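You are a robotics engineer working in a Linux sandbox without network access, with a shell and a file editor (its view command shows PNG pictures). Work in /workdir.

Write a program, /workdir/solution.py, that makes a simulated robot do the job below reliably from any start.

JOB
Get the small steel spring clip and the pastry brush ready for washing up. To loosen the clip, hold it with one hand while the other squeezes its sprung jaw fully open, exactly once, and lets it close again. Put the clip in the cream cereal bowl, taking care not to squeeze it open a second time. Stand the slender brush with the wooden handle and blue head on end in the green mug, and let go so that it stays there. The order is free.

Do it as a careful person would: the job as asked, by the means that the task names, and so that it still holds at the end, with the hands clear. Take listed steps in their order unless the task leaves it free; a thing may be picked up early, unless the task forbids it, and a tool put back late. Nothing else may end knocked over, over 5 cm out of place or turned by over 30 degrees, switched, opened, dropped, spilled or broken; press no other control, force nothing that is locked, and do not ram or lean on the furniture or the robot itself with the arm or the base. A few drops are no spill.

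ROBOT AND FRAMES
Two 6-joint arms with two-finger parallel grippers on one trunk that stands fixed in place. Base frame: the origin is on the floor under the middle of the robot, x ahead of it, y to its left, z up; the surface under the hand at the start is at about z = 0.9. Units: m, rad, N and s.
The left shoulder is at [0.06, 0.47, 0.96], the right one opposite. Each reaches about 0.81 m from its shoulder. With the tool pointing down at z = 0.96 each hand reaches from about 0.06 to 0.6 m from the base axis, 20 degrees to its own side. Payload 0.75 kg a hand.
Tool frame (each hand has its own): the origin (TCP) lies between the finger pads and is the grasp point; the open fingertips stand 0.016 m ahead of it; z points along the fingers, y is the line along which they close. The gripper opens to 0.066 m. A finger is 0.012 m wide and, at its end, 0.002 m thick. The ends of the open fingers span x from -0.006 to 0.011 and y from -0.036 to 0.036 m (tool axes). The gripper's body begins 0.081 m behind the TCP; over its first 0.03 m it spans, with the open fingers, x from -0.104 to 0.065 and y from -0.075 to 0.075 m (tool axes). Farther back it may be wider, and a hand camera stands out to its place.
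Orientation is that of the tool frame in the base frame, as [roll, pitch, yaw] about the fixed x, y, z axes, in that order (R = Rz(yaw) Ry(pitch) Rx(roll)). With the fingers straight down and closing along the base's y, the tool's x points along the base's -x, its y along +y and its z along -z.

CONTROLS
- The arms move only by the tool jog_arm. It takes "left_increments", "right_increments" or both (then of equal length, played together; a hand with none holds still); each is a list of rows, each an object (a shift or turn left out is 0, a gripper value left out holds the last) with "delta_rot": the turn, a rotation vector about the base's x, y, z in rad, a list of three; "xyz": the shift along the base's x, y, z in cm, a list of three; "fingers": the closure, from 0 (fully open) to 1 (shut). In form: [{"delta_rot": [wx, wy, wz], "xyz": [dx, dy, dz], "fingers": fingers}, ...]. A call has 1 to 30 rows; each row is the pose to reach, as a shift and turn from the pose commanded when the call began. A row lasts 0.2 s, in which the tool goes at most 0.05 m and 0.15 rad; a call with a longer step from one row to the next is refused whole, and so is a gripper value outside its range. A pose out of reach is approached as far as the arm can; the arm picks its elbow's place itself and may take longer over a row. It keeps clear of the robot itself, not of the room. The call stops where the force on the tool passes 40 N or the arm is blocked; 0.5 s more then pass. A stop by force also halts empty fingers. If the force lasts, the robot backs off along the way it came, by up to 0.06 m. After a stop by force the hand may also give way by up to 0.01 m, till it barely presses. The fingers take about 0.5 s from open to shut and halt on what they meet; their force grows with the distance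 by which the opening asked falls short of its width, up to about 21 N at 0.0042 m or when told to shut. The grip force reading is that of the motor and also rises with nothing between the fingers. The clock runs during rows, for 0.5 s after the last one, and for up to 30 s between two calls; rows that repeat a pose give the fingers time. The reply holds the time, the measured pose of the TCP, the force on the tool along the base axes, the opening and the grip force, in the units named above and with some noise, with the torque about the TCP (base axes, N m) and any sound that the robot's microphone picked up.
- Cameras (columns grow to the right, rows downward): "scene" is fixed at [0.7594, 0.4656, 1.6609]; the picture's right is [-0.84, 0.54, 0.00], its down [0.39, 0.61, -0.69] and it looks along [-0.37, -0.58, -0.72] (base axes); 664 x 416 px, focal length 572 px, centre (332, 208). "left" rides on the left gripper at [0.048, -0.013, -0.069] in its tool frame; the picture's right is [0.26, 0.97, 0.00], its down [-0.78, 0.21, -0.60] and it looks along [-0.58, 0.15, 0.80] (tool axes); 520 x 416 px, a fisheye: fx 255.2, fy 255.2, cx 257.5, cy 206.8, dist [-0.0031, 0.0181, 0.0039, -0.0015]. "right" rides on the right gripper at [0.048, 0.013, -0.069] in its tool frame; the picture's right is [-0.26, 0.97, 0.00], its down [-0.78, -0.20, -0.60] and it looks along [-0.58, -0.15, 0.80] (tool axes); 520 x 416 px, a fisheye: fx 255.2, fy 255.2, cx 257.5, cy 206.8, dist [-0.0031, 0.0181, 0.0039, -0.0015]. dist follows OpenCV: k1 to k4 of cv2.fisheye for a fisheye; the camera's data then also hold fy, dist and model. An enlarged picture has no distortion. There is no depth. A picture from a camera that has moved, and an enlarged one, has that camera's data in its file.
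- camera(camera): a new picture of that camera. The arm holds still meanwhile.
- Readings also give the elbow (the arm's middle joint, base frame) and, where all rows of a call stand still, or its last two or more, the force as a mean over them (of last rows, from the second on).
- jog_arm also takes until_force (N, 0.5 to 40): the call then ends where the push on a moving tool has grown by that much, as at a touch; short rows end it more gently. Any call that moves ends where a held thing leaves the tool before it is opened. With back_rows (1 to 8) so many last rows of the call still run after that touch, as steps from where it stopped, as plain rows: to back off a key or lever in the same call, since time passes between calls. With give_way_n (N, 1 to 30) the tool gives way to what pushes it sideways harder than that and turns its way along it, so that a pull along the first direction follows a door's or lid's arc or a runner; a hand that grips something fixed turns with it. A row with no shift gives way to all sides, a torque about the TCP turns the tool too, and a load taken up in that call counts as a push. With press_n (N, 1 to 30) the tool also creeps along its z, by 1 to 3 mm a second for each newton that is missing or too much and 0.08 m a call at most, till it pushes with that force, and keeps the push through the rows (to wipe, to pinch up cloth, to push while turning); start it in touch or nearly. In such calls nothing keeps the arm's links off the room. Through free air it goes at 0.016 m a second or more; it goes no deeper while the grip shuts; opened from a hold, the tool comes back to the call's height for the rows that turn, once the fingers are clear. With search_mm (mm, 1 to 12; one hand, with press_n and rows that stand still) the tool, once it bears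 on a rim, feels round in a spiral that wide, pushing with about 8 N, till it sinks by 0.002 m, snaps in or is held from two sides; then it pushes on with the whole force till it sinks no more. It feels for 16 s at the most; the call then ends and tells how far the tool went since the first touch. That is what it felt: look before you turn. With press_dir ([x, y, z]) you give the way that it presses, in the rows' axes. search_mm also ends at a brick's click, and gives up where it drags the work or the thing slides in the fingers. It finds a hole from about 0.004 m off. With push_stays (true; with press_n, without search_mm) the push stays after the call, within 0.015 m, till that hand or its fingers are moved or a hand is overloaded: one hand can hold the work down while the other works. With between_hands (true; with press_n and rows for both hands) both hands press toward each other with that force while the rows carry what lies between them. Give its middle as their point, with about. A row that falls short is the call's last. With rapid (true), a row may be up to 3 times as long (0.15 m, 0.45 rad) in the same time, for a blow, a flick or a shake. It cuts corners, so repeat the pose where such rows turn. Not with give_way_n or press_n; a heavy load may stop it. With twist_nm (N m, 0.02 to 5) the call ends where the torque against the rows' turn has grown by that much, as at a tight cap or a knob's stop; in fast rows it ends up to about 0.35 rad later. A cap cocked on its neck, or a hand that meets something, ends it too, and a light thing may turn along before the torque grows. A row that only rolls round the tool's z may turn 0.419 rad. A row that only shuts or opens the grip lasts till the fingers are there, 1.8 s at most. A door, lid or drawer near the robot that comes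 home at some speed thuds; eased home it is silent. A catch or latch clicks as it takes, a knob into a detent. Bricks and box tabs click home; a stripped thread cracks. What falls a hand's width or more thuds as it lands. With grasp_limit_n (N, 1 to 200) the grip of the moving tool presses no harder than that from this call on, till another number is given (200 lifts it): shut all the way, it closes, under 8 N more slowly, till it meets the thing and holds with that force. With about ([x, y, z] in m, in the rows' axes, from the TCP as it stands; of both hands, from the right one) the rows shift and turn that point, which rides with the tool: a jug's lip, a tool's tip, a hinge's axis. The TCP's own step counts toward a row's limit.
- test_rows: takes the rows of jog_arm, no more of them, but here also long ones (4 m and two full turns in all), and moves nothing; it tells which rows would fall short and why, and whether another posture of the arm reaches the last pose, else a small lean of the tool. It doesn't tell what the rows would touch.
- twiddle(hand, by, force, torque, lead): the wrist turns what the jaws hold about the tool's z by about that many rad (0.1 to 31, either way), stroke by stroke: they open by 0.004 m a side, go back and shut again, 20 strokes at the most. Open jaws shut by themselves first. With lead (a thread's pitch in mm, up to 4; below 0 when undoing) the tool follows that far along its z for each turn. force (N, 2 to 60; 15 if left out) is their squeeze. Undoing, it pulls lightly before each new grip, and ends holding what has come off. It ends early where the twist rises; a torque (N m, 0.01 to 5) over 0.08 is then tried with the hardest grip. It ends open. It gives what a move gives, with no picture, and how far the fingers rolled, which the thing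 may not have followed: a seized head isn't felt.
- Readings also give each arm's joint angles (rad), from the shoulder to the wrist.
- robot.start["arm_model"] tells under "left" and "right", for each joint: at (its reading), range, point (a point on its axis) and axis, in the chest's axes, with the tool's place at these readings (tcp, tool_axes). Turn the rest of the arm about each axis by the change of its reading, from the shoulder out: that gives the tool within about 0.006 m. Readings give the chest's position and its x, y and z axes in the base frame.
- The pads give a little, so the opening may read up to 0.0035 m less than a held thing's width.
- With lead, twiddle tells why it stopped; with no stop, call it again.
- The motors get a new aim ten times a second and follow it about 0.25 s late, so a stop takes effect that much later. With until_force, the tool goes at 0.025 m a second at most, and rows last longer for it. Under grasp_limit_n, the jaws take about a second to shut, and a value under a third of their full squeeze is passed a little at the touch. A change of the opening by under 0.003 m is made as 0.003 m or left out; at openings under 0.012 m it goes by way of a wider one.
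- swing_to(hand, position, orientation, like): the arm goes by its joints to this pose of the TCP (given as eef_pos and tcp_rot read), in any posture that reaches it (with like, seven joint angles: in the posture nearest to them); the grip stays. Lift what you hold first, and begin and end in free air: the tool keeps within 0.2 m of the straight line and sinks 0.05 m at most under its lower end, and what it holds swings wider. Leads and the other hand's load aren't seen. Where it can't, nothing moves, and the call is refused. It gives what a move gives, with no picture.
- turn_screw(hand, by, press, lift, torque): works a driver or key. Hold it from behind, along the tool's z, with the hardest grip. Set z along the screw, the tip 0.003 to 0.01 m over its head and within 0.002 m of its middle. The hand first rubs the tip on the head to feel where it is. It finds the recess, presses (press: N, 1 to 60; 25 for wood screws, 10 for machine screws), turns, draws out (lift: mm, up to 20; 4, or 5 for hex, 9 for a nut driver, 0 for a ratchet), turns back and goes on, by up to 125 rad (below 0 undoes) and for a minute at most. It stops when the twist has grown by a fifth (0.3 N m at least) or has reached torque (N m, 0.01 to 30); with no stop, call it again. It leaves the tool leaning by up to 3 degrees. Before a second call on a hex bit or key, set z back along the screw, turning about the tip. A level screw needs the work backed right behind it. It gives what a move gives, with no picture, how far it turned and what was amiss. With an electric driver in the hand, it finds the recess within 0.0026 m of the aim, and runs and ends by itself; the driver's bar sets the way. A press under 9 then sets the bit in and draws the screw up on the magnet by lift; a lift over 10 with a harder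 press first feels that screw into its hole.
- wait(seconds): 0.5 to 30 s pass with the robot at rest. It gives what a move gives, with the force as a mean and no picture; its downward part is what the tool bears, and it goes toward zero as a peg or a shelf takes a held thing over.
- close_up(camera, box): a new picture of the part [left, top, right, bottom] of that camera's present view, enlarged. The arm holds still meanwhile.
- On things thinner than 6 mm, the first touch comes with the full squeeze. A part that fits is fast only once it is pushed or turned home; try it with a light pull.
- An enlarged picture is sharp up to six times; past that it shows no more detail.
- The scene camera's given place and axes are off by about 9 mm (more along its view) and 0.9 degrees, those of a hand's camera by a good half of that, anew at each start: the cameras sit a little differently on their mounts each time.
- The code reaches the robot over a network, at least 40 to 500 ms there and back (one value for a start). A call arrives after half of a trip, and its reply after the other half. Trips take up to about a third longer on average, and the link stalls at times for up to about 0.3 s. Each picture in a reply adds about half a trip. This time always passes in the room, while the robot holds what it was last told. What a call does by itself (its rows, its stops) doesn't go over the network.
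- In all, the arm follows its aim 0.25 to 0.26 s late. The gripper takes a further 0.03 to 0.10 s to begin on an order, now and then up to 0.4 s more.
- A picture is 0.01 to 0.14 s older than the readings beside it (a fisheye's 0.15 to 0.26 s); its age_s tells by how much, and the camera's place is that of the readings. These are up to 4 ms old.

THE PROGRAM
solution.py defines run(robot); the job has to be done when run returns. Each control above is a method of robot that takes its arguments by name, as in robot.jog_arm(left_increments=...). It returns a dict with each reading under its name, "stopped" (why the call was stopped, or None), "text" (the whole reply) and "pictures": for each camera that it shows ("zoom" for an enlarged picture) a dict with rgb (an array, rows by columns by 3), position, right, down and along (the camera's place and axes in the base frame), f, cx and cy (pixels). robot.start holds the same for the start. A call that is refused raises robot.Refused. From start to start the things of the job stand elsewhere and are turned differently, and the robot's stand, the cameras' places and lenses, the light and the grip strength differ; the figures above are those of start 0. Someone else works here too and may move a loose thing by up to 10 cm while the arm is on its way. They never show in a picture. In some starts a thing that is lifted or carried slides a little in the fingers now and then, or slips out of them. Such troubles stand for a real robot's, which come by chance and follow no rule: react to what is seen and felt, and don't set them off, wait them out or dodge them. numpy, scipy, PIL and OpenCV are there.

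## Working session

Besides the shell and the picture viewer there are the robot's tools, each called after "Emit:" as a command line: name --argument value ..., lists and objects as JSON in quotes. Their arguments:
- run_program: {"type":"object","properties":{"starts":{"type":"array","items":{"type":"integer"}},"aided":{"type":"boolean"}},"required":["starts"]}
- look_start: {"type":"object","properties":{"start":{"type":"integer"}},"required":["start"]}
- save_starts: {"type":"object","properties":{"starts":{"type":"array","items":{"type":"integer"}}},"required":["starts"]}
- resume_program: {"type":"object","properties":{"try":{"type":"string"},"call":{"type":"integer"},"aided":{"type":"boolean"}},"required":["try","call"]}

Start 0 reads:
time: 0.0
left_eef_pos: [0.3077, 0.1766, 1.1548]
left_tcp_rot: [3.133, -0.005, 3.14]
left_force: [-1.5, 1.3, -0.8]
left_torque: [0.03, 0.01, 0.01]
left_gripper_width: 0.0659
left_grip_force: 0.0
left_joint angles: [0.869, 0.157, 0.0, 1.047, 0.0, 1.948, 0.867]
left_elbow: [0.1281, 0.3892, 1.2467]
right_eef_pos: [0.2701, -0.106, 1.1542]
right_tcp_rot: [-3.133, -0.005, 3.141]
right_force: [1.5, 0.5, 0.6]
right_torque: [-0.05, 0.01, -0.01]
right_gripper_width: 0.0659
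right_grip_force: 0.1
right_joint angles: [1.047, 0.321, 0.0, 0.808, 0.0, 2.023, 1.045]
right_elbow: [0.1349, -0.339, 1.2259]
chest position: [-0.0001, 0.0001, 0.9599]
chest axes: [[1.0, -0.0002, 0.0], [0.0002, 1.0, 0.0], [0.0, 0.0, 1.0]]
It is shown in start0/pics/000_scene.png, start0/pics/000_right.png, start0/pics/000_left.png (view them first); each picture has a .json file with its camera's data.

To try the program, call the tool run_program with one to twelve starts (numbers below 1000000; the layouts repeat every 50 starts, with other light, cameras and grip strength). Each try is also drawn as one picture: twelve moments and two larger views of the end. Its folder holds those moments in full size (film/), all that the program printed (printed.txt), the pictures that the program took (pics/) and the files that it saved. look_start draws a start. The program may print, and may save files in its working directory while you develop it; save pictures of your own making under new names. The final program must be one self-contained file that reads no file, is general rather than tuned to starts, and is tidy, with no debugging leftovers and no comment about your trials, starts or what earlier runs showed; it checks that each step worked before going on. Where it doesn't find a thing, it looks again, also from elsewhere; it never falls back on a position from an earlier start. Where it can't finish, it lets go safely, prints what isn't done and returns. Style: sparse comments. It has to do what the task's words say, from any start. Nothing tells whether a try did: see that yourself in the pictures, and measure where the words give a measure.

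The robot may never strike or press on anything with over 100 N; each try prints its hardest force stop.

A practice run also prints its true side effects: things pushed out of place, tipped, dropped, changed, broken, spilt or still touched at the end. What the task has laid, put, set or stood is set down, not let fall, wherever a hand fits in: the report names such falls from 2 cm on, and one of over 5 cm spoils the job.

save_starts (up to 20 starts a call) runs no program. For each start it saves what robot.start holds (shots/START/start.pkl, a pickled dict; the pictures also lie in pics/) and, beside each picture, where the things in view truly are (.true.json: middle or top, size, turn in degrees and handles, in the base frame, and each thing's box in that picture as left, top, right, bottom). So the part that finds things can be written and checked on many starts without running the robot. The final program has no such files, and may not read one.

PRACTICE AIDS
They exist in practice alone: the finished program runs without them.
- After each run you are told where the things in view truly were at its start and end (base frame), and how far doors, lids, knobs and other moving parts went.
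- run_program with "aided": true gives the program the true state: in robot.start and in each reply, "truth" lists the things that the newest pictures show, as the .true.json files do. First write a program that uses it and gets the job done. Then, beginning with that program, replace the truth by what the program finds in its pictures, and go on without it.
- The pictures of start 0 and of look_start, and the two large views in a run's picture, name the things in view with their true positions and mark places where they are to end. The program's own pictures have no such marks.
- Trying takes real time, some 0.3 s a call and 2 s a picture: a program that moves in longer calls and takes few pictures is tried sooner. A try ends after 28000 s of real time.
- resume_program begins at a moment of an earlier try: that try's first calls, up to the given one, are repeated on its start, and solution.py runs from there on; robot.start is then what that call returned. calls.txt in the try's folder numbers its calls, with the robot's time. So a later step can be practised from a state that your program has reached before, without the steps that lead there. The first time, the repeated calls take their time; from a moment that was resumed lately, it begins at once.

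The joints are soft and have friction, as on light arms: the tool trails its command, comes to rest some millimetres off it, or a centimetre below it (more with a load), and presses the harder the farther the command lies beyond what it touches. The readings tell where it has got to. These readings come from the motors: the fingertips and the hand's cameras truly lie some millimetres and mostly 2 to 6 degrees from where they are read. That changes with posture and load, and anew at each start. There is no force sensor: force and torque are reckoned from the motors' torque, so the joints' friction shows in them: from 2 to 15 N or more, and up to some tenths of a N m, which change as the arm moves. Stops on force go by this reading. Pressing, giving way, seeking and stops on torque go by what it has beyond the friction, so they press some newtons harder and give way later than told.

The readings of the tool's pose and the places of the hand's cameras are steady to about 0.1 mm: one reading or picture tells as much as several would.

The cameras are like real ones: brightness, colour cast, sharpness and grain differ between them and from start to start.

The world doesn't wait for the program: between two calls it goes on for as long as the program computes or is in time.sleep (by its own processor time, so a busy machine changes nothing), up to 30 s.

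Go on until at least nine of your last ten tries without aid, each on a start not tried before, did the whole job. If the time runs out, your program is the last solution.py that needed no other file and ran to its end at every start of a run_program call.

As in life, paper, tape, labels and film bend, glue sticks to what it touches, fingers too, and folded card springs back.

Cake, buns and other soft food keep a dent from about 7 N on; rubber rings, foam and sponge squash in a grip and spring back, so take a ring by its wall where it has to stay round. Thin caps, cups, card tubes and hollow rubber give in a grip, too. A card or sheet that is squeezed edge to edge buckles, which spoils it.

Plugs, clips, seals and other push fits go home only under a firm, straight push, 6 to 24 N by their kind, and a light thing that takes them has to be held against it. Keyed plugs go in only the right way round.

```bash
cd /workdir; ls -laR . | head -50; cat start0/pics/*.json; nproc; free -g; python3 -c "import cv2, numpy, scipy; print(cv2.__version__, numpy.__version__, scipy.__version__)"; python3 --version; pip list 2>/dev/null
```

```text
.:
total 16
drwxr-xr-x  4 agent agent 4096 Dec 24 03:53 .
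drwxr-xr-x 22 root  root  4096 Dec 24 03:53 ..
drwxr-xr-x  2 agent agent 4096 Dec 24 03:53 pics
drwxr-xr-x  3 agent agent 4096 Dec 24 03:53 start0

./pics:
total 8
drwxr-xr-x 2 agent agent 4096 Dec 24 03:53 .
drwxr-xr-x 4 agent agent 4096 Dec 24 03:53 ..

./start0:
total 12
drwxr-xr-x 3 agent agent 4096 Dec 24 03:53 .
drwxr-xr-x 4 agent agent 4096 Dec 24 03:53 ..
drwxr-xr-x 2 agent agent 4096 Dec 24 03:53 pics

./start0/pics:
total 948
drwxr-xr-x 2 agent agent   4096 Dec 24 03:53 .
drwxr-xr-x 3 agent agent   4096 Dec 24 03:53 ..
-rw-r--r-- 1 agent agent    275 Jan  1  1970 000_left.json
-rw-r--r-- 1 agent agent 293163 Jan  1  1970 000_left.png
-rw-r--r-- 1 agent agent    278 Jan  1  1970 000_right.json
-rw-r--r-- 1 agent agent 281270 Jan  1  1970 000_right.png
-rw-r--r-- 1 agent agent    196 Jan  1  1970 000_scene.json
-rw-r--r-- 1 agent agent 371033 Jan  1  1970 000_scene.png
{"position": [0.2602, 0.1638, 1.2258], "right": [-0.2541, 0.9671, 0.0095], "down": [0.7807, 0.1993, 0.5922], "along": [0.5709, 0.1579, -0.8058], "f": 255.2, "cx": 257.5, "cy": 206.8, "fy": 255.2, "dist": [-0.0031, 0.0181, 0.0039, -0.0015], "model": "fisheye", "age_s": 0.237}{"position": [0.2216, -0.0929, 1.2246], "right": [0.2562, 0.9666, -0.0109], "down": [0.7793, -0.1997, 0.5939], "along": [0.5719, -0.1607, -0.8045], "f": 255.2, "cx": 257.5, "cy": 206.8, "fy": 255.2, "dist": [-0.0031, 0.0181, 0.0039, -0.0015], "model": "fisheye", "age_s": 0.201}{"position": [0.7594, 0.4656, 1.6609], "right": [-0.8394, 0.5435, 0.0], "down": [0.3935, 0.6077, -0.6898], "along": [-0.3749, -0.579, -0.724], "f": 571.5, "cx": 332.0, "cy": 208.0, "age_s": 0.044}2
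               total        used        free      shared  buff/cache   available
Mem:               3           0           3           0           0           3
Swap:              0           0           0
4.12.0 2.3.5 1.16.1
Python 3.13.15
```

View /workdir/start0/pics/000_scene.png

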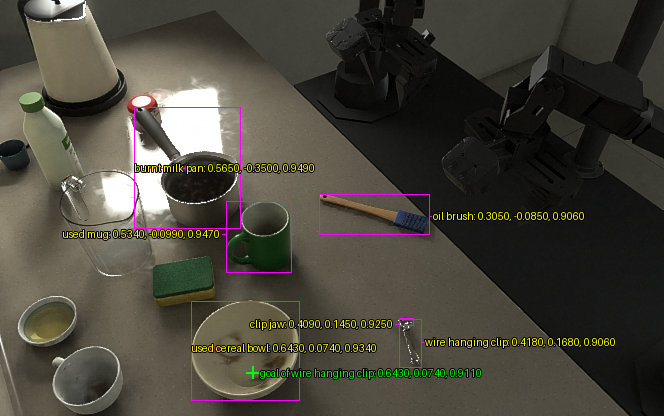

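View /workdir/start0/pics/000_right.png

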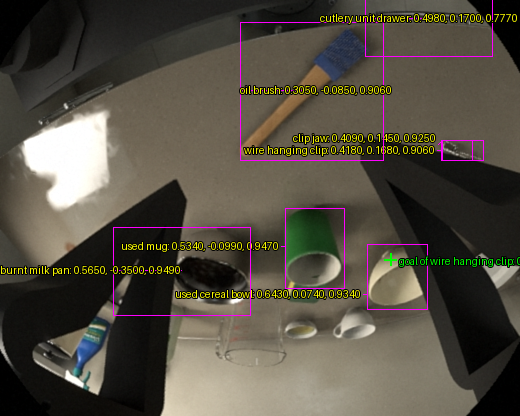

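View /workdir/start0/pics/000_left.png

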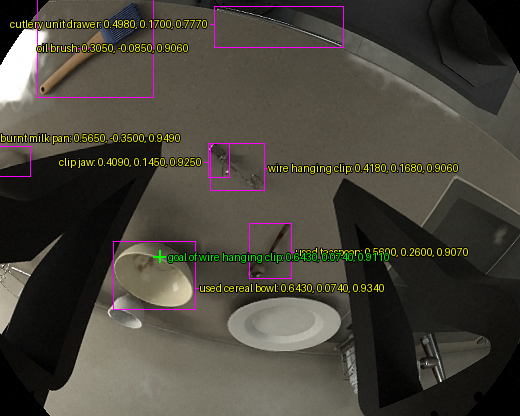

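Emit:
save_starts --starts '[0,1,2,3,4,5,6,7,8,9,10,11,12,13,14,15,16,17,18,19]'

```text
shots/0: start.pkl, pics/000_scene.true.json, pics/000_right.true.json, pics/000_left.true.json
shots/1: start.pkl, pics/000_scene.true.json, pics/000_right.true.json, pics/000_left.true.json
shots/2: start.pkl, pics/000_scene.true.json, pics/000_right.true.json, pics/000_left.true.json
shots/3: start.pkl, pics/000_scene.true.json, pics/000_right.true.json, pics/000_left.true.json
shots/4: start.pkl, pics/000_scene.true.json, pics/000_right.true.json, pics/000_left.true.json
shots/5: start.pkl, pics/000_scene.true.json, pics/000_right.true.json, pics/000_left.true.json
shots/6: start.pkl, pics/000_scene.true.json, pics/000_right.true.json, pics/000_left.true.json
shots/7: start.pkl, pics/000_scene.true.json, pics/000_right.true.json, pics/000_left.true.json
shots/8: start.pkl, pics/000_scene.true.json, pics/000_right.true.json, pics/000_left.true.json
shots/9: start.pkl, pics/000_scene.true.json, pics/000_right.true.json, pics/000_left.true.json
shots/10: start.pkl, pics/000_scene.true.json, pics/000_right.true.json, pics/000_left.true.json
shots/11: start.pkl, pics/000_scene.true.json, pics/000_right.true.json, pics/000_left.true.json
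shots/12: start.pkl, pics/000_scene.true.json, pics/000_right.true.json, pics/000_left.true.json
shots/13: start.pkl, pics/000_scene.true.json, pics/000_right.true.json, pics/000_left.true.json
shots/14: start.pkl, pics/000_scene.true.json, pics/000_right.true.json, pics/000_left.true.json
shots/15: start.pkl, pics/000_scene.true.json, pics/000_right.true.json, pics/000_left.true.json
shots/16: start.pkl, pics/000_scene.true.json, pics/000_right.true.json, pics/000_left.true.json
shots/17: start.pkl, pics/000_scene.true.json, pics/000_right.true.json, pics/000_left.true.json
shots/18: start.pkl, pics/000_scene.true.json, pics/000_right.true.json, pics/000_left.true.json
shots/19: start.pkl, pics/000_scene.true.json, pics/000_right.true.json, pics/000_left.true.json
```

```bash
cd /workdir; ls -R shots | head -30; cat shots/0/pics/*scene.true.json; python3 -c "
import pickle
d=pickle.load(open('shots/0/start.pkl','rb'))
for k,v in d.items():
    if k=='pictures':
        for c,p in v.items(): print(c,{a:(b if a!='rgb' else b.shape) for a,b in p.items()})
    else: print(k,v)
"
```

```text
shots:
0
1
10
11
12
13
14
15
16
17
18
19
2
3
4
5
6
7
8
9

shots/0:
pics
start.pkl

shots/0/pics:
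000_left.json
000_left.png
000_left.true.json
{"time_s": 0.0, "things": [{"name": "wire hanging clip", "centre": [0.418, 0.168, 0.906], "size": [0.016, 0.032, 0.085], "yaw": -23.0, "tilt": 68, "foot_top_z": [0.876, 0.936], "box": [399, 319, 421, 367]}, {"name": "clip jaw", "centre": [0.409, 0.145, 0.925], "handles": [[0.413, 0.155, 0.938]], "moves": "turns", "axis": [-0.92, 0.38, 0.0], "pivot": [0.408, 0.148, 0.909], "now": -20.0, "shut_open": [-20.0, 24.0], "box": [399, 318, 413, 325]}, {"name": "used cereal bowl", "centre": [0.643, 0.074, 0.934], "size": [0.15, 0.148, 0.068], "yaw": -23.0, "tilt": 0, "foot_top_z": [0.9, 0.968], "box": [191, 301, 299, 400]}, {"name": "oil brush", "centre": [0.305, -0.085, 0.906], "size": [0.206, 0.036, 0.011], "yaw": 126.0, "tilt": 0, "foot_top_z": [0.9, 0.911], "handles": [[0.328, -0.116, 0.905]], "box": [319, 194, 429, 234]}, {"name": "used mug", "centre": [0.534, -0.099, 0.947], "size": [0.116, 0.078, 0.095], "yaw": 4.0, "tilt": 0, "foot_top_z": [0.9, 0.995], "handles": [[0.587, -0.095, 0.955]], "box": [226, 201, 291, 272]}, {"name": "used teaspoon", "centre": [0.56, 0.26, 0.907], "size": [0.14, 0.029, 0.014], "yaw": -10.0, "tilt": 0, "foot_top_z": [0.9, 0.914], "handles": [[0.541, 0.263, 0.907]]}, {"name": "burnt milk pan", "centre": [0.565, -0.35, 0.949], "size": [0.288, 0.145, 0.098], "yaw": -82.0, "tilt": 0, "foot_top_z": [0.9, 0.998], "handles": [[0.58, -0.434, 0.976]], "box": [134, 107, 240, 228]}, {"name": "cutlery unit drawer", "centre": [0.498, 0.17, 0.777], "handles": [[0.212, 0.17, 0.796]], "moves": "slides", "axis": [-1.0, 0.0, 0.0], "now": 0.0, "shut_open": [0.0, 0.565]}]}stopped None
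text time: 0.0
left_eef_pos: [0.3077, 0.1766, 1.1548]
left_tcp_rot: [3.133, -0.005, 3.14]
left_force: [-1.5, 1.3, -0.8]
left_torque: [0.03, 0.01, 0.01]
left_gripper_width: 0.0659
left_grip_force: 0.0
left_joint angles: [0.869, 0.157, 0.0, 1.047, 0.0, 1.948, 0.867]
left_elbow: [0.1281, 0.3892, 1.2467]
right_eef_pos: [0.2701, -0.106, 1.1542]
right_tcp_rot: [-3.133, -0.005, 3.141]
right_force: [1.5, 0.5, 0.6]
right_torque: [-0.05, 0.01, -0.01]
right_gripper_width: 0.0659
right_grip_force: 0.1
right_joint angles: [1.047, 0.321, 0.0, 0.808, 0.0, 2.023, 1.045]
right_elbow: [0.1349, -0.339, 1.2259]
chest position: [-0.0001, 0.0001, 0.9599]
chest axes: [[1.0, -0.0002, 0.0], [0.0002, 1.0, 0.0], [0.0, 0.0, 1.0]]
time 0.0
left_eef_pos [0.3077, 0.1766, 1.1548]
left_tcp_rot [3.133, -0.005, 3.14]
left_force [-1.5, 1.3, -0.8]
left_torque [0.03, 0.01, 0.01]
left_gripper_width 0.0659
left_grip_force 0.0
left_joint angles [0.869, 0.157, 0.0, 1.047, 0.0, 1.948, 0.867]
left_elbow [0.1281, 0.3892, 1.2467]
right_eef_pos [0.2701, -0.106, 1.1542]
right_tcp_rot [-3.133, -0.005, 3.141]
right_force [1.5, 0.5, 0.6]
right_torque [-0.05, 0.01, -0.01]
right_gripper_width 0.0659
right_grip_force 0.1
right_joint angles [1.047, 0.321, 0.0, 0.808, 0.0, 2.023, 1.045]
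right_elbow [0.1349, -0.339, 1.2259]
chest position [-0.0001, 0.0001, 0.9599]
chest axes [[1.0, -0.0002, 0.0], [0.0002, 1.0, 0.0], [0.0, 0.0, 1.0]]
scene {'position': array([0.7594, 0.4656, 1.6609]), 'right': array([-0.8394,  0.5435,  0.    ]), 'down': array([ 0.3935,  0.6077, -0.6898]), 'along': array([-0.3749, -0.579 , -0.724 ]), 'f': 571.5, 'cx': 332.0, 'cy': 208.0, 'age_s': 0.044, 'rgb': (416, 664, 3)}
right {'position': array([ 0.2216, -0.0929,  1.2246]), 'right': array([ 0.2562,  0.9666, -0.0109]), 'down': array([ 0.7793, -0.1997,  0.5939]), 'along': array([ 0.5719, -0.1607, -0.8045]), 'f': 255.2, 'cx': 257.5, 'cy': 206.8, 'fy': 255.2, 'dist': array([-0.0031,  0.0181,  0.0039, -0.0015]), 'model': 'fisheye', 'age_s': 0.201, 'rgb': (416, 520, 3)}
left {'position': array([0.2602, 0.1638, 1.2258]), 'right': array([-0.2541,  0.9671,  0.0095]), 'down': array([0.7807, 0.1993, 0.5922]), 'along': array([ 0.5709,  0.1579, -0.8058]), 'f': 255.2, 'cx': 257.5, 'cy': 206.8, 'fy': 255.2, 'dist': array([-0.0031,  0.0181,  0.0039, -0.0015]), 'model': 'fisheye', 'age_s': 0.237, 'rgb': (416, 520, 3)}
arm_model {'left': {'at': [0.86987, 0.15725, 0.0, 1.04685, -0.00017, 1.94814, 0.8676], 'range': [[-3.05433, 3.05433], [-1.81514, 1.22173], [0.0, 0.0], [0.03491, 3.10669], [-3.05433, 3.05433], [-1.8326, 2.19911], [-3.05433, 3.05433]], 'point': [[0.06, 0.47, -0.048], [0.06, 0.47, 0.0], [0.06, 0.47, 0.0], [0.1282, 0.3891, 0.287], [0.2486, 0.2465, 0.3587], [0.3089, 0.1751, 0.3945], [0.3081, 0.176, 0.2898]], 'axis': [[0.0, 0.0, -1.0], [0.7642, 0.6449, 0.0], [0.0, 0.0, 0.0], [0.7642, 0.6449, 0.0], [-0.6021, 0.7135, -0.3585], [0.7642, 0.645, 0.0001], [0.0069, -0.0083, 0.9999]], 'slides': [False, False, False, False, False, False, False], 'tcp': [0.3076, 0.1768, 0.1948], 'tool_axes': [[-1.0, 0.0013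, 0.0061], [0.0014, 1.0, 0.0083], [-0.0061, 0.0083, -0.9999]]}, 'right': {'at': [1.04755, 0.32132, 0.0, 0.80809, -0.00017, 2.02301, 1.04615], 'range': [[-3.05433, 3.05433], [-1.81514, 1.22173], [0.0, 0.0], [0.03491, 3.10669], [-3.05433, 3.05433], [-1.8326, 2.19911], [-3.05433, 3.05433]], 'point': [[0.06, -0.47, -0.0481], [0.06, -0.47, 0.0], [0.06, -0.47, 0.0], [0.1356, -0.339, 0.2658], [0.2259, -0.1824, 0.3513], [0.2711, -0.104, 0.394], [0.2705, -0.105, 0.2893]], 'axis': [[0.0, 0.0, 1.0], [-0.8662, 0.4997, 0.0], [0.0, 0.0, 0.0], [-0.8662, 0.4997, 0.0], [0.4518, 0.7832, 0.4272], [-0.8662, 0.4997, -0.0001], [-0.0053, -0.0095, -0.9999]], 'slides': [False, False, False, False, False, False, False], 'tcp': [0.2701, -0.1059, 0.1943], 'tool_axes': [[-1.0, -0.0005, 0.0046], [-0.0006, 1.0, -0.0095], [-0.0045, -0.0095, -0.9999]]}}
```

Emit:
save_starts --starts '[20,21,22,23,24,25,26,27,28,29,30,31,32,33,34,35,36,37,38,39]'

```text
shots/20: start.pkl, pics/000_scene.true.json, pics/000_right.true.json, pics/000_left.true.json
shots/21: start.pkl, pics/000_scene.true.json, pics/000_right.true.json, pics/000_left.true.json
shots/22: start.pkl, pics/000_scene.true.json, pics/000_right.true.json, pics/000_left.true.json
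shots/23: start.pkl, pics/000_scene.true.json, pics/000_right.true.json, pics/000_left.true.json
shots/24: start.pkl, pics/000_scene.true.json, pics/000_right.true.json, pics/000_left.true.json
shots/25: start.pkl, pics/000_scene.true.json, pics/000_right.true.json, pics/000_left.true.json
shots/26: start.pkl, pics/000_scene.true.json, pics/000_right.true.json, pics/000_left.true.json
shots/27: start.pkl, pics/000_scene.true.json, pics/000_right.true.json, pics/000_left.true.json
shots/28: start.pkl, pics/000_scene.true.json, pics/000_right.true.json, pics/000_left.true.json
shots/29: start.pkl, pics/000_scene.true.json, pics/000_right.true.json, pics/000_left.true.json
shots/30: start.pkl, pics/000_scene.true.json, pics/000_right.true.json, pics/000_left.true.json
shots/31: start.pkl, pics/000_scene.true.json, pics/000_right.true.json, pics/000_left.true.json
shots/32: start.pkl, pics/000_scene.true.json, pics/000_right.true.json, pics/000_left.true.json
shots/33: start.pkl, pics/000_scene.true.json, pics/000_right.true.json, pics/000_left.true.json
shots/34: start.pkl, pics/000_scene.true.json, pics/000_right.true.json, pics/000_left.true.json
shots/35: start.pkl, pics/000_scene.true.json, pics/000_right.true.json, pics/000_left.true.json
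shots/36: start.pkl, pics/000_scene.true.json, pics/000_right.true.json, pics/000_left.true.json
shots/37: start.pkl, pics/000_scene.true.json, pics/000_right.true.json, pics/000_left.true.json
shots/38: start.pkl, pics/000_scene.true.json, pics/000_right.true.json, pics/000_left.true.json
shots/39: start.pkl, pics/000_scene.true.json, pics/000_right.true.json, pics/000_left.true.json
```

Emit:
save_starts --starts '[40,41,42,43,44,45,46,47,48,49]'

```text
shots/40: start.pkl, pics/000_scene.true.json, pics/000_right.true.json, pics/000_left.true.json
shots/41: start.pkl, pics/000_scene.true.json, pics/000_right.true.json, pics/000_left.true.json
shots/42: start.pkl, pics/000_scene.true.json, pics/000_right.true.json, pics/000_left.true.json
shots/43: start.pkl, pics/000_scene.true.json, pics/000_right.true.json, pics/000_left.true.json
shots/44: start.pkl, pics/000_scene.true.json, pics/000_right.true.json, pics/000_left.true.json
shots/45: start.pkl, pics/000_scene.true.json, pics/000_right.true.json, pics/000_left.true.json
shots/46: start.pkl, pics/000_scene.true.json, pics/000_right.true.json, pics/000_left.true.json
shots/47: start.pkl, pics/000_scene.true.json, pics/000_right.true.json, pics/000_left.true.json
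shots/48: start.pkl, pics/000_scene.true.json, pics/000_right.true.json, pics/000_left.true.json
shots/49: start.pkl, pics/000_scene.true.json, pics/000_right.true.json, pics/000_left.true.json
```

```bash
cd /workdir; mkdir -p dev; cat > dev/truth.py <<'E'
import json,glob,pickle
def truth(s):
    T={}
    for c in ('left','right','scene'):
        for t in json.load(open(f'/workdir/shots/{s}/pics/000_{c}.true.json'))['things']:
            T.setdefault(t['name'],dict(t))
            if 'box' in t: T[t['name']]['box_'+c]=t['box']
    return T
def start(s): return pickle.load(open(f'/workdir/shots/{s}/start.pkl','rb'))
E
cd dev; python3 -c "
from truth import *
for s in range(50):
    T=truth(s)
    o=str(s)
    for n in ['wire hanging clip','used cereal bowl','oil brush','used mug']:
        t=T.get(n)
        o+=' | '+(f\"{t['centre']} y{t['yaw']:.0f} t{t['tilt']} \"+''.join(c[0] for c in ('scene','left','right') if 'box_'+c in t) if t else 'none')
    print(o)
for s in range(0,50,5):
    T=truth(s); d=start(s)
    print([(n,T[n].get('size'),T[n].get('foot_top_z')) for n in ['wire hanging clip','used cereal bowl','oil brush','used mug']], d['left_eef_pos'], d['right_eef_pos'], d['pictures']['scene']['position'])
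"
```

```text
0 | [0.418, 0.168, 0.906] y-23 t68 slr | [0.643, 0.074, 0.934] y-23 t0 slr | [0.305, -0.085, 0.906] y126 t0 slr | [0.534, -0.099, 0.947] y4 t0 sr
1 | [0.484, 0.108, 0.906] y-67 t68 sl | [0.679, 0.071, 0.934] y89 t0 slr | [0.331, -0.169, 0.906] y-103 t0 slr | [0.506, -0.099, 0.947] y-23 t0 sr
2 | [0.274, 0.172, 0.906] y-93 t68 slr | [0.626, 0.06, 0.934] y-89 t0 slr | [0.354, -0.102, 0.906] y23 t0 slr | [0.535, -0.125, 0.947] y110 t0 sr
3 | [0.4, 0.164, 0.906] y-127 t68 slr | [0.561, 0.144, 0.934] y-94 t0 sl | [0.369, -0.189, 0.906] y104 t0 slr | [0.495, -0.067, 0.947] y-21 t0 sr
4 | [0.246, 0.224, 0.899] y89 t78 slr | [0.682, 0.096, 0.934] y82 t0 slr | [0.39, -0.07, 0.906] y95 t0 slr | [0.52, -0.086, 0.947] y129 t0 slr
5 | [0.406, 0.227, 0.906] y-86 t68 sl | [0.607, 0.177, 0.934] y-2 t0 slr | [0.382, 0.01, 0.906] y-78 t0 slr | [0.497, -0.007, 0.947] y175 t0 slr
6 | [0.473, 0.124, 0.906] y-78 t68 sl | [0.581, 0.044, 0.934] y61 t0 sr | [0.356, -0.25, 0.906] y160 t0 sr | [0.535, -0.175, 0.947] y110 t0 sr
7 | [0.378, 0.053, 0.906] y-123 t68 slr | [0.485, 0.113, 0.934] y-91 t0 slr | [0.305, -0.207, 0.906] y-13 t0 slr | [0.473, -0.112, 0.947] y178 t0 slr
8 | [0.386, 0.194, 0.906] y-27 t68 slr | [0.684, 0.179, 0.934] y88 t0 slr | [0.328, -0.122, 0.906] y-41 t0 slr | [0.496, 0.001, 0.947] y115 t0 slr
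9 | [0.249, 0.194, 0.906] y-15 t68 slr | [0.656, 0.118, 0.934] y91 t0 slr | [0.305, -0.186, 0.906] y-129 t0 slr | [0.47, -0.079, 0.947] y-174 t0 sr
10 | [0.459, 0.107, 0.906] y-48 t68 slr | [0.64, 0.051, 0.934] y178 t0 slr | [0.301, -0.191, 0.906] y170 t0 slr | [0.498, -0.114, 0.947] y-29 t0 sr
11 | [0.385, 0.158, 0.906] y-134 t68 sl | [0.548, 0.152, 0.934] y-55 t0 slr | [0.298, -0.134, 0.906] y-176 t0 slr | [0.5, -0.035, 0.947] y-42 t0 sr
12 | [0.478, 0.194, 0.906] y17 t68 sl | [0.656, 0.094, 0.934] y23 t0 slr | [0.34, -0.101, 0.906] y-52 t0 slr | [0.516, -0.064, 0.947] y10 t0 sr
13 | [0.383, 0.024, 0.906] y-65 t68 slr | [0.621, 0.136, 0.934] y-175 t0 slr | [0.308, -0.204, 0.906] y-89 t0 slr | [0.491, -0.114, 0.947] y143 t0 sr
14 | [0.44, 0.04, 0.906] y171 t68 sl | [0.656, -0.116, 0.934] y153 t0 slr | [0.332, -0.315, 0.906] y-10 t0 sr | [0.533, -0.298, 0.947] y62 t0 sr
15 | [0.52, 0.064, 0.906] y-135 t68 sl | [0.618, 0.09, 0.934] y-100 t0 slr | [0.411, -0.103, 0.906] y-67 t0 sr | [0.58, -0.136, 0.947] y0 t0 slr
16 | [0.402, 0.089, 0.906] y138 t68 slr | [0.691, 0.106, 0.934] y84 t0 slr | [0.298, -0.096, 0.906] y100 t0 slr | [0.474, -0.064, 0.947] y165 t0 slr
17 | [0.35, 0.19, 0.906] y-57 t68 slr | [0.521, 0.078, 0.934] y6 t0 slr | [0.283, -0.079, 0.906] y60 t0 slr | [0.525, -0.103, 0.947] y83 t0 sr
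18 | [0.421, 0.044, 0.906] y99 t68 sr | [0.579, 0.106, 0.934] y-22 t0 sl | [0.326, -0.035, 0.906] y-113 t0 slr | [0.479, -0.132, 0.947] y-172 t0 slr
19 | [0.336, 0.014, 0.906] y102 t68 slr | [0.616, 0.122, 0.934] y95 t0 slr | [0.314, -0.138, 0.906] y120 t0 slr | [0.514, -0.088, 0.947] y103 t0 slr
20 | [0.516, 0.224, 0.906] y124 t68 sl | [0.663, 0.167, 0.934] y169 t0 sl | [0.398, 0.031, 0.906] y-16 t0 slr | [0.507, -0.08, 0.947] y0 t0 slr
21 | [0.421, 0.028, 0.906] y-155 t68 slr | [0.58, 0.055, 0.934] y4 t0 slr | [0.259, -0.083, 0.906] y-104 t0 slr | [0.525, -0.116, 0.947] y-77 t0 sr
22 | [0.506, 0.103, 0.906] y-127 t68 sl | [0.608, 0.181, 0.934] y-101 t0 slr | [0.399, -0.037, 0.906] y-72 t0 slr | [0.535, -0.075, 0.947] y110 t0 slr
23 | [0.418, 0.158, 0.906] y38 t68 slr | [0.625, 0.027, 0.934] y105 t0 slr | [0.343, -0.126, 0.906] y135 t0 slr | [0.535, -0.175, 0.947] y110 t0 sr
24 | [0.322, 0.201, 0.906] y123 t68 sl | [0.55, 0.115, 0.934] y72 t0 sl | [0.321, -0.083, 0.906] y71 t0 slr | [0.513, -0.086, 0.947] y69 t0 sl
25 | [0.34, 0.175, 0.906] y69 t68 slr | [0.629, 0.089, 0.934] y-164 t0 slr | [0.389, -0.11, 0.906] y14 t0 slr | [0.585, -0.125, 0.947] y-88 t0 sr
26 | [0.481, 0.113, 0.906] y-121 t68 sl | [0.669, 0.066, 0.934] y113 t0 slr | [0.343, 0.021, 0.906] y90 t0 slr | [0.497, -0.062, 0.947] y8 t0 sr
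27 | [0.494, 0.092, 0.906] y-140 t68 sl | [0.623, 0.182, 0.934] y82 t0 sl | [0.306, 0.052, 0.906] y135 t0 slr | [0.511, -0.068, 0.947] y2 t0 s
28 | [0.405, 0.246, 0.906] y47 t68 slr | [0.624, 0.111, 0.934] y-139 t0 slr | [0.3, -0.026, 0.906] y-100 t0 slr | [0.536, -0.079, 0.947] y180 t0 slr
29 | [0.245, 0.233, 0.899] y78 t78 sl | [0.519, 0.115, 0.934] y166 t0 sl | [0.37, -0.071, 0.906] y93 t0 slr | [0.488, -0.05, 0.947] y-88 t0 slr
30 | [0.379, 0.195, 0.906] y-128 t68 slr | [0.633, 0.08, 0.934] y11 t0 slr | [0.389, -0.078, 0.906] y119 t0 slr | [0.535, -0.125, 0.947] y110 t0 slr
31 | [0.234, 0.146, 0.898] y127 t79 slr | [0.6, 0.127, 0.934] y178 t0 slr | [0.316, -0.175, 0.906] y178 t0 slr | [0.525, -0.072, 0.947] y-29 t0 sr
32 | [0.308, 0.05, 0.906] y-85 t68 slr | [0.685, -0.157, 0.934] y-169 t0 sr | [0.28, -0.246, 0.906] y51 t0 sr | [0.527, -0.281, 0.947] y-101 t0 sr
33 | [0.434, 0.126, 0.906] y-115 t68 slr | [0.635, 0.013, 0.934] y51 t0 slr | [0.348, -0.264, 0.906] y-145 t0 slr | [0.53, -0.182, 0.947] y167 t0 sr
34 | [0.443, 0.115, 0.906] y-117 t68 sl | [0.619, 0.102, 0.934] y33 t0 slr | [0.317, 0.002, 0.906] y126 t0 slr | [0.526, -0.101, 0.947] y-143 t0 sr
35 | [0.303, 0.126, 0.906] y143 t68 slr | [0.595, 0.012, 0.934] y-158 t0 slr | [0.254, -0.21, 0.906] y-98 t0 slr | [0.504, -0.198, 0.947] y166 t0 slr
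36 | [0.315, 0.166, 0.906] y-143 t68 sl | [0.653, 0.164, 0.934] y63 t0 slr | [0.407, 0.075, 0.906] y64 t0 slr | [0.569, -0.028, 0.947] y-169 t0 sl
37 | [0.408, 0.194, 0.906] y12 t68 slr | [0.563, 0.165, 0.934] y172 t0 slr | [0.362, -0.052, 0.906] y125 t0 slr | [0.522, -0.017, 0.947] y164 t0 slr
38 | [0.412, 0.186, 0.906] y21 t68 sl | [0.584, 0.087, 0.934] y-158 t0 slr | [0.362, -0.006, 0.906] y-40 t0 slr | [0.549, -0.104, 0.947] y46 t0 sl
39 | [0.428, 0.289, 0.906] y158 t68 sl | [0.688, 0.1, 0.934] y97 t0 sl | [0.411, 0.008, 0.906] y-50 t0 slr | none
40 | [0.464, 0.232, 0.906] y106 t68 slr | [0.587, 0.005, 0.934] y-176 t0 slr | [0.383, -0.156, 0.906] y79 t0 slr | [0.578, -0.16, 0.947] y171 t0 slr
41 | [0.432, 0.257, 0.906] y-167 t68 sl | [0.596, 0.129, 0.934] y-87 t0 slr | [0.386, -0.137, 0.906] y67 t0 slr | [0.549, -0.029, 0.947] y151 t0 slr
42 | [0.342, 0.338, 0.906] y-58 t68 sl | [0.693, 0.133, 0.934] y-93 t0 sl | [0.337, -0.129, 0.906] y55 t0 slr | [0.496, -0.057, 0.947] y-82 t0 slr
43 | [0.573, 0.123, 0.906] y-34 t68 slr | [0.681, 0.116, 0.934] y-106 t0 slr | [0.381, 0.011, 0.906] y171 t0 slr | [0.534, -0.115, 0.947] y-129 t0 slr
44 | [0.532, 0.211, 0.906] y114 t68 sl | [0.718, 0.177, 0.934] y161 t0 sl | [0.372, -0.005, 0.906] y26 t0 slr | [0.584, -0.066, 0.947] y-84 t0 sl
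45 | [0.513, 0.139, 0.906] y110 t68 s | [0.683, 0.069, 0.934] y2 t0 sr | [0.263, -0.104, 0.906] y-73 t0 sr | [0.524, -0.153, 0.947] y-131 t0 sr
46 | [0.504, 0.122, 0.906] y138 t68 sl | [0.656, 0.12, 0.934] y-113 t0 slr | [0.34, -0.204, 0.906] y-59 t0 slr | [0.524, -0.091, 0.947] y97 t0 sr
47 | [0.319, 0.255, 0.906] y-88 t68 sl | [0.534, 0.151, 0.934] y-88 t0 sl | [0.318, -0.072, 0.906] y-29 t0 slr | none
48 | [0.27, 0.052, 0.906] y141 t68 slr | [0.634, 0.113, 0.934] y23 t0 slr | [0.289, -0.147, 0.906] y-95 t0 slr | [0.517, -0.095, 0.947] y74 t0 slr
49 | [0.428, 0.007, 0.906] y23 t68 sl | [0.626, 0.077, 0.934] y-166 t0 sr | [0.318, -0.205, 0.906] y92 t0 sr | [0.499, -0.128, 0.947] y-145 t0 slr
[('wire hanging clip', [0.016, 0.032, 0.085], [0.876, 0.936]), ('used cereal bowl', [0.15, 0.148, 0.068], [0.9, 0.968]), ('oil brush', [0.206, 0.036, 0.011], [0.9, 0.911]), ('used mug', [0.116, 0.078, 0.095], [0.9, 0.995])] [0.3077, 0.1766, 1.1548] [0.2701, -0.106, 1.1542] [0.7594 0.4656 1.6609]
[('wire hanging clip', [0.016, 0.032, 0.085], [0.876, 0.936]), ('used cereal bowl', [0.15, 0.148, 0.068], [0.9, 0.968]), ('oil brush', [0.206, 0.036, 0.011], [0.9, 0.911]), ('used mug', [0.116, 0.078, 0.095], [0.9, 0.995])] [0.3014, 0.2908, 1.1558] [0.3004, -0.4703, 1.1587] [ 0.8154 -0.6485  1.5548]
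[('wire hanging clip', [0.016, 0.032, 0.085], [0.876, 0.936]), ('used cereal bowl', [0.15, 0.148, 0.068], [0.9, 0.968]), ('oil brush', [0.206, 0.036, 0.011], [0.9, 0.911]), ('used mug', [0.116, 0.078, 0.095], [0.9, 0.995])] [0.2809, 0.0753, 1.154] [0.2618, -0.1249, 1.1547] [0.6908 0.5617 1.5389]
[('wire hanging clip', [0.016, 0.032, 0.085], [0.876, 0.936]), ('used cereal bowl', [0.15, 0.148, 0.068], [0.9, 0.968]), ('oil brush', [0.206, 0.036, 0.011], [0.9, 0.911]), ('used mug', [0.116, 0.078, 0.095], [0.9, 0.995])] [0.2711, 0.1033, 1.1539] [0.2729, -0.0987, 1.1539] [0.7932 0.479  1.5185]
[('wire hanging clip', [0.016, 0.032, 0.085], [0.876, 0.936]), ('used cereal bowl', [0.15, 0.148, 0.068], [0.9, 0.968]), ('oil brush', [0.206, 0.036, 0.011], [0.9, 0.911]), ('used mug', [0.116, 0.078, 0.095], [0.9, 0.995])] [0.2753, 0.2243, 1.1557] [0.3007, -0.4701, 1.1581] [0.3371 0.5577 1.659 ]
[('wire hanging clip', [0.016, 0.032, 0.085], [0.876, 0.936]), ('used cereal bowl', [0.15, 0.148, 0.068], [0.9, 0.968]), ('oil brush', [0.206, 0.036, 0.011], [0.9, 0.911]), ('used mug', [0.116, 0.078, 0.095], [0.9, 0.995])] [0.2654, 0.1172, 1.1546] [0.2767, -0.0876, 1.1538] [0.8776 0.3873 1.6271]
[('wire hanging clip', [0.016, 0.032, 0.085], [0.876, 0.936]), ('used cereal bowl', [0.15, 0.148, 0.068], [0.9, 0.968]), ('oil brush', [0.206, 0.036, 0.011], [0.9, 0.911]), ('used mug', [0.116, 0.078, 0.095], [0.9, 0.995])] [0.2562, 0.1369, 1.1541] [0.2749, -0.0932, 1.1538] [0.3234 0.564  1.7354]
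[('wire hanging clip', [0.016, 0.032, 0.085], [0.876, 0.936]), ('used cereal bowl', [0.15, 0.148, 0.068], [0.9, 0.968]), ('oil brush', [0.206, 0.036, 0.011], [0.9, 0.911]), ('used mug', [0.116, 0.078, 0.095], [0.9, 0.995])] [0.264, 0.1204, 1.1547] [0.2734, -0.0959, 1.1542] [0.8215 0.4589 1.5484]
[('wire hanging clip', [0.016, 0.032, 0.085], [0.876, 0.936]), ('used cereal bowl', [0.15, 0.148, 0.068], [0.9, 0.968]), ('oil brush', [0.206, 0.036, 0.011], [0.9, 0.911]), ('used mug', [0.116, 0.078, 0.095], [0.9, 0.995])] [0.309, 0.1746, 1.1554] [0.2797, -0.0783, 1.1543] [ 0.7707 -0.4184  1.6627]
[('wire hanging clip', [0.016, 0.032, 0.085], [0.876, 0.936]), ('used cereal bowl', [0.15, 0.148, 0.068], [0.9, 0.968]), ('oil brush', [0.206, 0.036, 0.011], [0.9, 0.911]), ('used mug', [0.116, 0.078, 0.095], [0.9, 0.995])] [0.2478, 0.6633, 1.1482] [0.2651, -0.1173, 1.1549] [ 0.6504 -0.556   1.5841]
```

```bash
cd /workdir/dev; python3 -c "
from truth import *
import cv2, numpy as np
for k in range(0,2):
    ims=[]
    for s in range(k*12,k*12+12):
        im=start(s)['pictures']['scene']['rgb'][:,:,::-1].copy()
        cv2.putText(im,str(s),(10,30),0,1,(0,255,255),2)
        ims.append(cv2.resize(im,(664,416)))
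    g=np.vstack([np.hstack(ims[i*3:i*3+3]) for i in range(4)])
    cv2.imwrite(f'm{k}.png',g)
for s in [0,1,2,3,4,29,31,12,14]:
    T=truth(s); print(T['wire hanging clip']); print('  ',T.get('clip jaw'))
names={}
for s in range(50):
    for n in truth(s): names[n]=names.get(n,0)+1
print(names)
"
```

```text
{'name': 'wire hanging clip', 'centre': [0.418, 0.168, 0.906], 'size': [0.016, 0.032, 0.085], 'yaw': -23.0, 'tilt': 68, 'foot_top_z': [0.876, 0.936], 'box': [210, 143, 264, 190], 'box_left': [210, 143, 264, 190], 'box_right': [441, 140, 483, 160], 'box_scene': [399, 319, 421, 367]}
   {'name': 'clip jaw', 'centre': [0.409, 0.145, 0.925], 'handles': [[0.413, 0.155, 0.938]], 'moves': 'turns', 'axis': [-0.92, 0.38, 0.0], 'pivot': [0.408, 0.148, 0.909], 'now': -20.0, 'shut_open': [-20.0, 24.0], 'box': [208, 143, 229, 177], 'box_left': [208, 143, 229, 177], 'box_right': [442, 140, 472, 160], 'box_scene': [399, 318, 413, 325]}
{'name': 'wire hanging clip', 'centre': [0.484, 0.108, 0.906], 'size': [0.016, 0.032, 0.085], 'yaw': -67.0, 'tilt': 68, 'foot_top_z': [0.876, 0.936], 'box': [223, 184, 241, 230], 'box_left': [223, 184, 241, 230], 'box_scene': [355, 208, 388, 231]}
   {'name': 'clip jaw', 'centre': [0.462, 0.098, 0.925], 'handles': [[0.472, 0.102, 0.938]], 'moves': 'turns', 'axis': [-0.39, 0.92, 0.0], 'pivot': [0.463, 0.1, 0.909], 'now': -20.0, 'shut_open': [-20.0, 24.0], 'box': [222, 184, 232, 220], 'box_left': [222, 184, 232, 220], 'box_scene': [354, 208, 370, 230]}
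{'name': 'wire hanging clip', 'centre': [0.274, 0.172, 0.906], 'size': [0.016, 0.032, 0.085], 'yaw': -93.0, 'tilt': 68, 'foot_top_z': [0.876, 0.936], 'box': [281, 64, 320, 134], 'box_left': [281, 64, 320, 134], 'box_right': [422, 11, 472, 91], 'box_scene': [291, 343, 346, 360]}
   {'name': 'clip jaw', 'centre': [0.25, 0.173, 0.925], 'handles': [[0.26, 0.172, 0.938]], 'moves': 'turns', 'axis': [0.06, 1.0, 0.0], 'pivot': [0.252, 0.174, 0.909], 'now': -20.0, 'shut_open': [-20.0, 24.0], 'box': [299, 63, 319, 99], 'box_left': [299, 63, 319, 99], 'box_right': [444, 16, 471, 51], 'box_scene': [325, 335, 347, 360]}
{'name': 'wire hanging clip', 'centre': [0.4, 0.164, 0.906], 'size': [0.016, 0.032, 0.085], 'yaw': -127.0, 'tilt': 68, 'foot_top_z': [0.876, 0.936], 'box': [177, 138, 228, 181], 'box_left': [177, 138, 228, 181], 'box_right': [535, 101, 548, 122], 'box_scene': [465, 253, 473, 289]}
   {'name': 'clip jaw', 'centre': [0.381, 0.178, 0.925], 'handles': [[0.389, 0.171, 0.938]], 'moves': 'turns', 'axis': [0.6, 0.8, 0.0], 'pivot': [0.383, 0.178, 0.909], 'now': -20.0, 'shut_open': [-20.0, 24.0], 'box': [199, 138, 229, 169], 'box_left': [199, 138, 229, 169]}
{'name': 'wire hanging clip', 'centre': [0.246, 0.224, 0.899], 'size': [0.016, 0.032, 0.085], 'yaw': 89.0, 'tilt': 78, 'foot_top_z': [0.874, 0.923], 'box': [277, 1, 323, 70], 'box_left': [277, 1, 323, 70], 'box_right': [440, -10, 494, 72], 'box_scene': [284, 181, 318, 197]}
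   {'name': 'clip jaw', 'centre': [0.266, 0.225, 0.921], 'handles': [[0.254, 0.225, 0.933]], 'moves': 'turns', 'axis': [-0.02, -1.0, 0.0], 'pivot': [0.267, 0.223, 0.906], 'now': -20.0, 'shut_open': [-20.0, 24.0], 'box': [279, 38, 310, 71], 'box_left': [279, 38, 310, 71], 'box_right': [453, 21, 501, 75], 'box_scene': [301, 177, 318, 197]}
{'name': 'wire hanging clip', 'centre': [0.245, 0.233, 0.899], 'size': [0.016, 0.032, 0.085], 'yaw': 78.0, 'tilt': 78, 'foot_top_z': [0.874, 0.923], 'box': [285, 25, 338, 91], 'box_left': [285, 25, 338, 91], 'box_scene': [357, 174, 381, 191]}
   {'name': 'clip jaw', 'centre': [0.265, 0.23, 0.921], 'handles': [[0.253, 0.232, 0.933]], 'moves': 'turns', 'axis': [-0.21, -0.98, 0.0], 'pivot': [0.266, 0.228, 0.906], 'now': -20.0, 'shut_open': [-20.0, 24.0], 'box': [286, 61, 319, 91], 'box_left': [286, 61, 319, 91]}
{'name': 'wire hanging clip', 'centre': [0.234, 0.146, 0.898], 'size': [0.016, 0.032, 0.085], 'yaw': 127.0, 'tilt': 79, 'foot_top_z': [0.874, 0.923], 'box': [218, -8, 262, 61], 'box_left': [218, -8, 262, 61], 'box_right': [378, -12, 430, 46], 'box_scene': [251, 216, 293, 232]}
   {'name': 'clip jaw', 'centre': [0.25, 0.16, 0.921], 'handles': [[0.24, 0.152, 0.933]], 'moves': 'turns', 'axis': [0.6, -0.8, 0.0], 'pivot': [0.252, 0.159, 0.905], 'now': -20.0, 'shut_open': [-20.0, 24.0], 'box': [236, 25, 262, 61], 'box_left': [236, 25, 262, 61], 'box_right': [413, 13, 438, 49], 'box_scene': [273, 207, 294, 220]}
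{'name': 'wire hanging clip', 'centre': [0.478, 0.194, 0.906], 'size': [0.016, 0.032, 0.085], 'yaw': 17.0, 'tilt': 68, 'foot_top_z': [0.876, 0.936], 'box': [241, 214, 294, 228], 'box_left': [241, 214, 294, 228], 'box_scene': [356, 182, 363, 220]}
   {'name': 'clip jaw', 'centre': [0.486, 0.171, 0.925], 'handles': [[0.483, 0.181, 0.938]], 'moves': 'turns', 'axis': [-0.96, -0.29, 0.0], 'pivot': [0.484, 0.172, 0.909], 'now': -20.0, 'shut_open': [-20.0, 24.0], 'box': [240, 214, 261, 239], 'box_left': [240, 214, 261, 239], 'box_scene': [356, 192, 365, 221]}
{'name': 'wire hanging clip', 'centre': [0.44, 0.04, 0.906], 'size': [0.016, 0.032, 0.085], 'yaw': 171.0, 'tilt': 68, 'foot_top_z': [0.876, 0.936], 'box': [-8, 138, 31, 165], 'box_left': [-8, 138, 31, 165], 'box_scene': [293, 299, 309, 336]}
   {'name': 'clip jaw', 'centre': [0.443, 0.064, 0.925], 'handles': [[0.441, 0.054, 0.938]], 'moves': 'turns', 'axis': [0.99, -0.15, 0.0], 'pivot': [0.444, 0.062, 0.909], 'now': -20.0, 'shut_open': [-20.0, 24.0], 'box': [18, 154, 29, 162], 'box_left': [18, 154, 29, 162], 'box_scene': [299, 303, 309, 336]}
{'wire hanging clip': 50, 'clip jaw': 49, 'used cereal bowl': 50, 'oil brush': 50, 'used mug': 48, 'used teaspoon': 41, 'burnt milk pan': 44, 'cutlery unit drawer': 32, 'dial': 16, 'kitchen timer': 16, 'kettle lid': 11, 'mug': 17, 'sponge': 3}
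```

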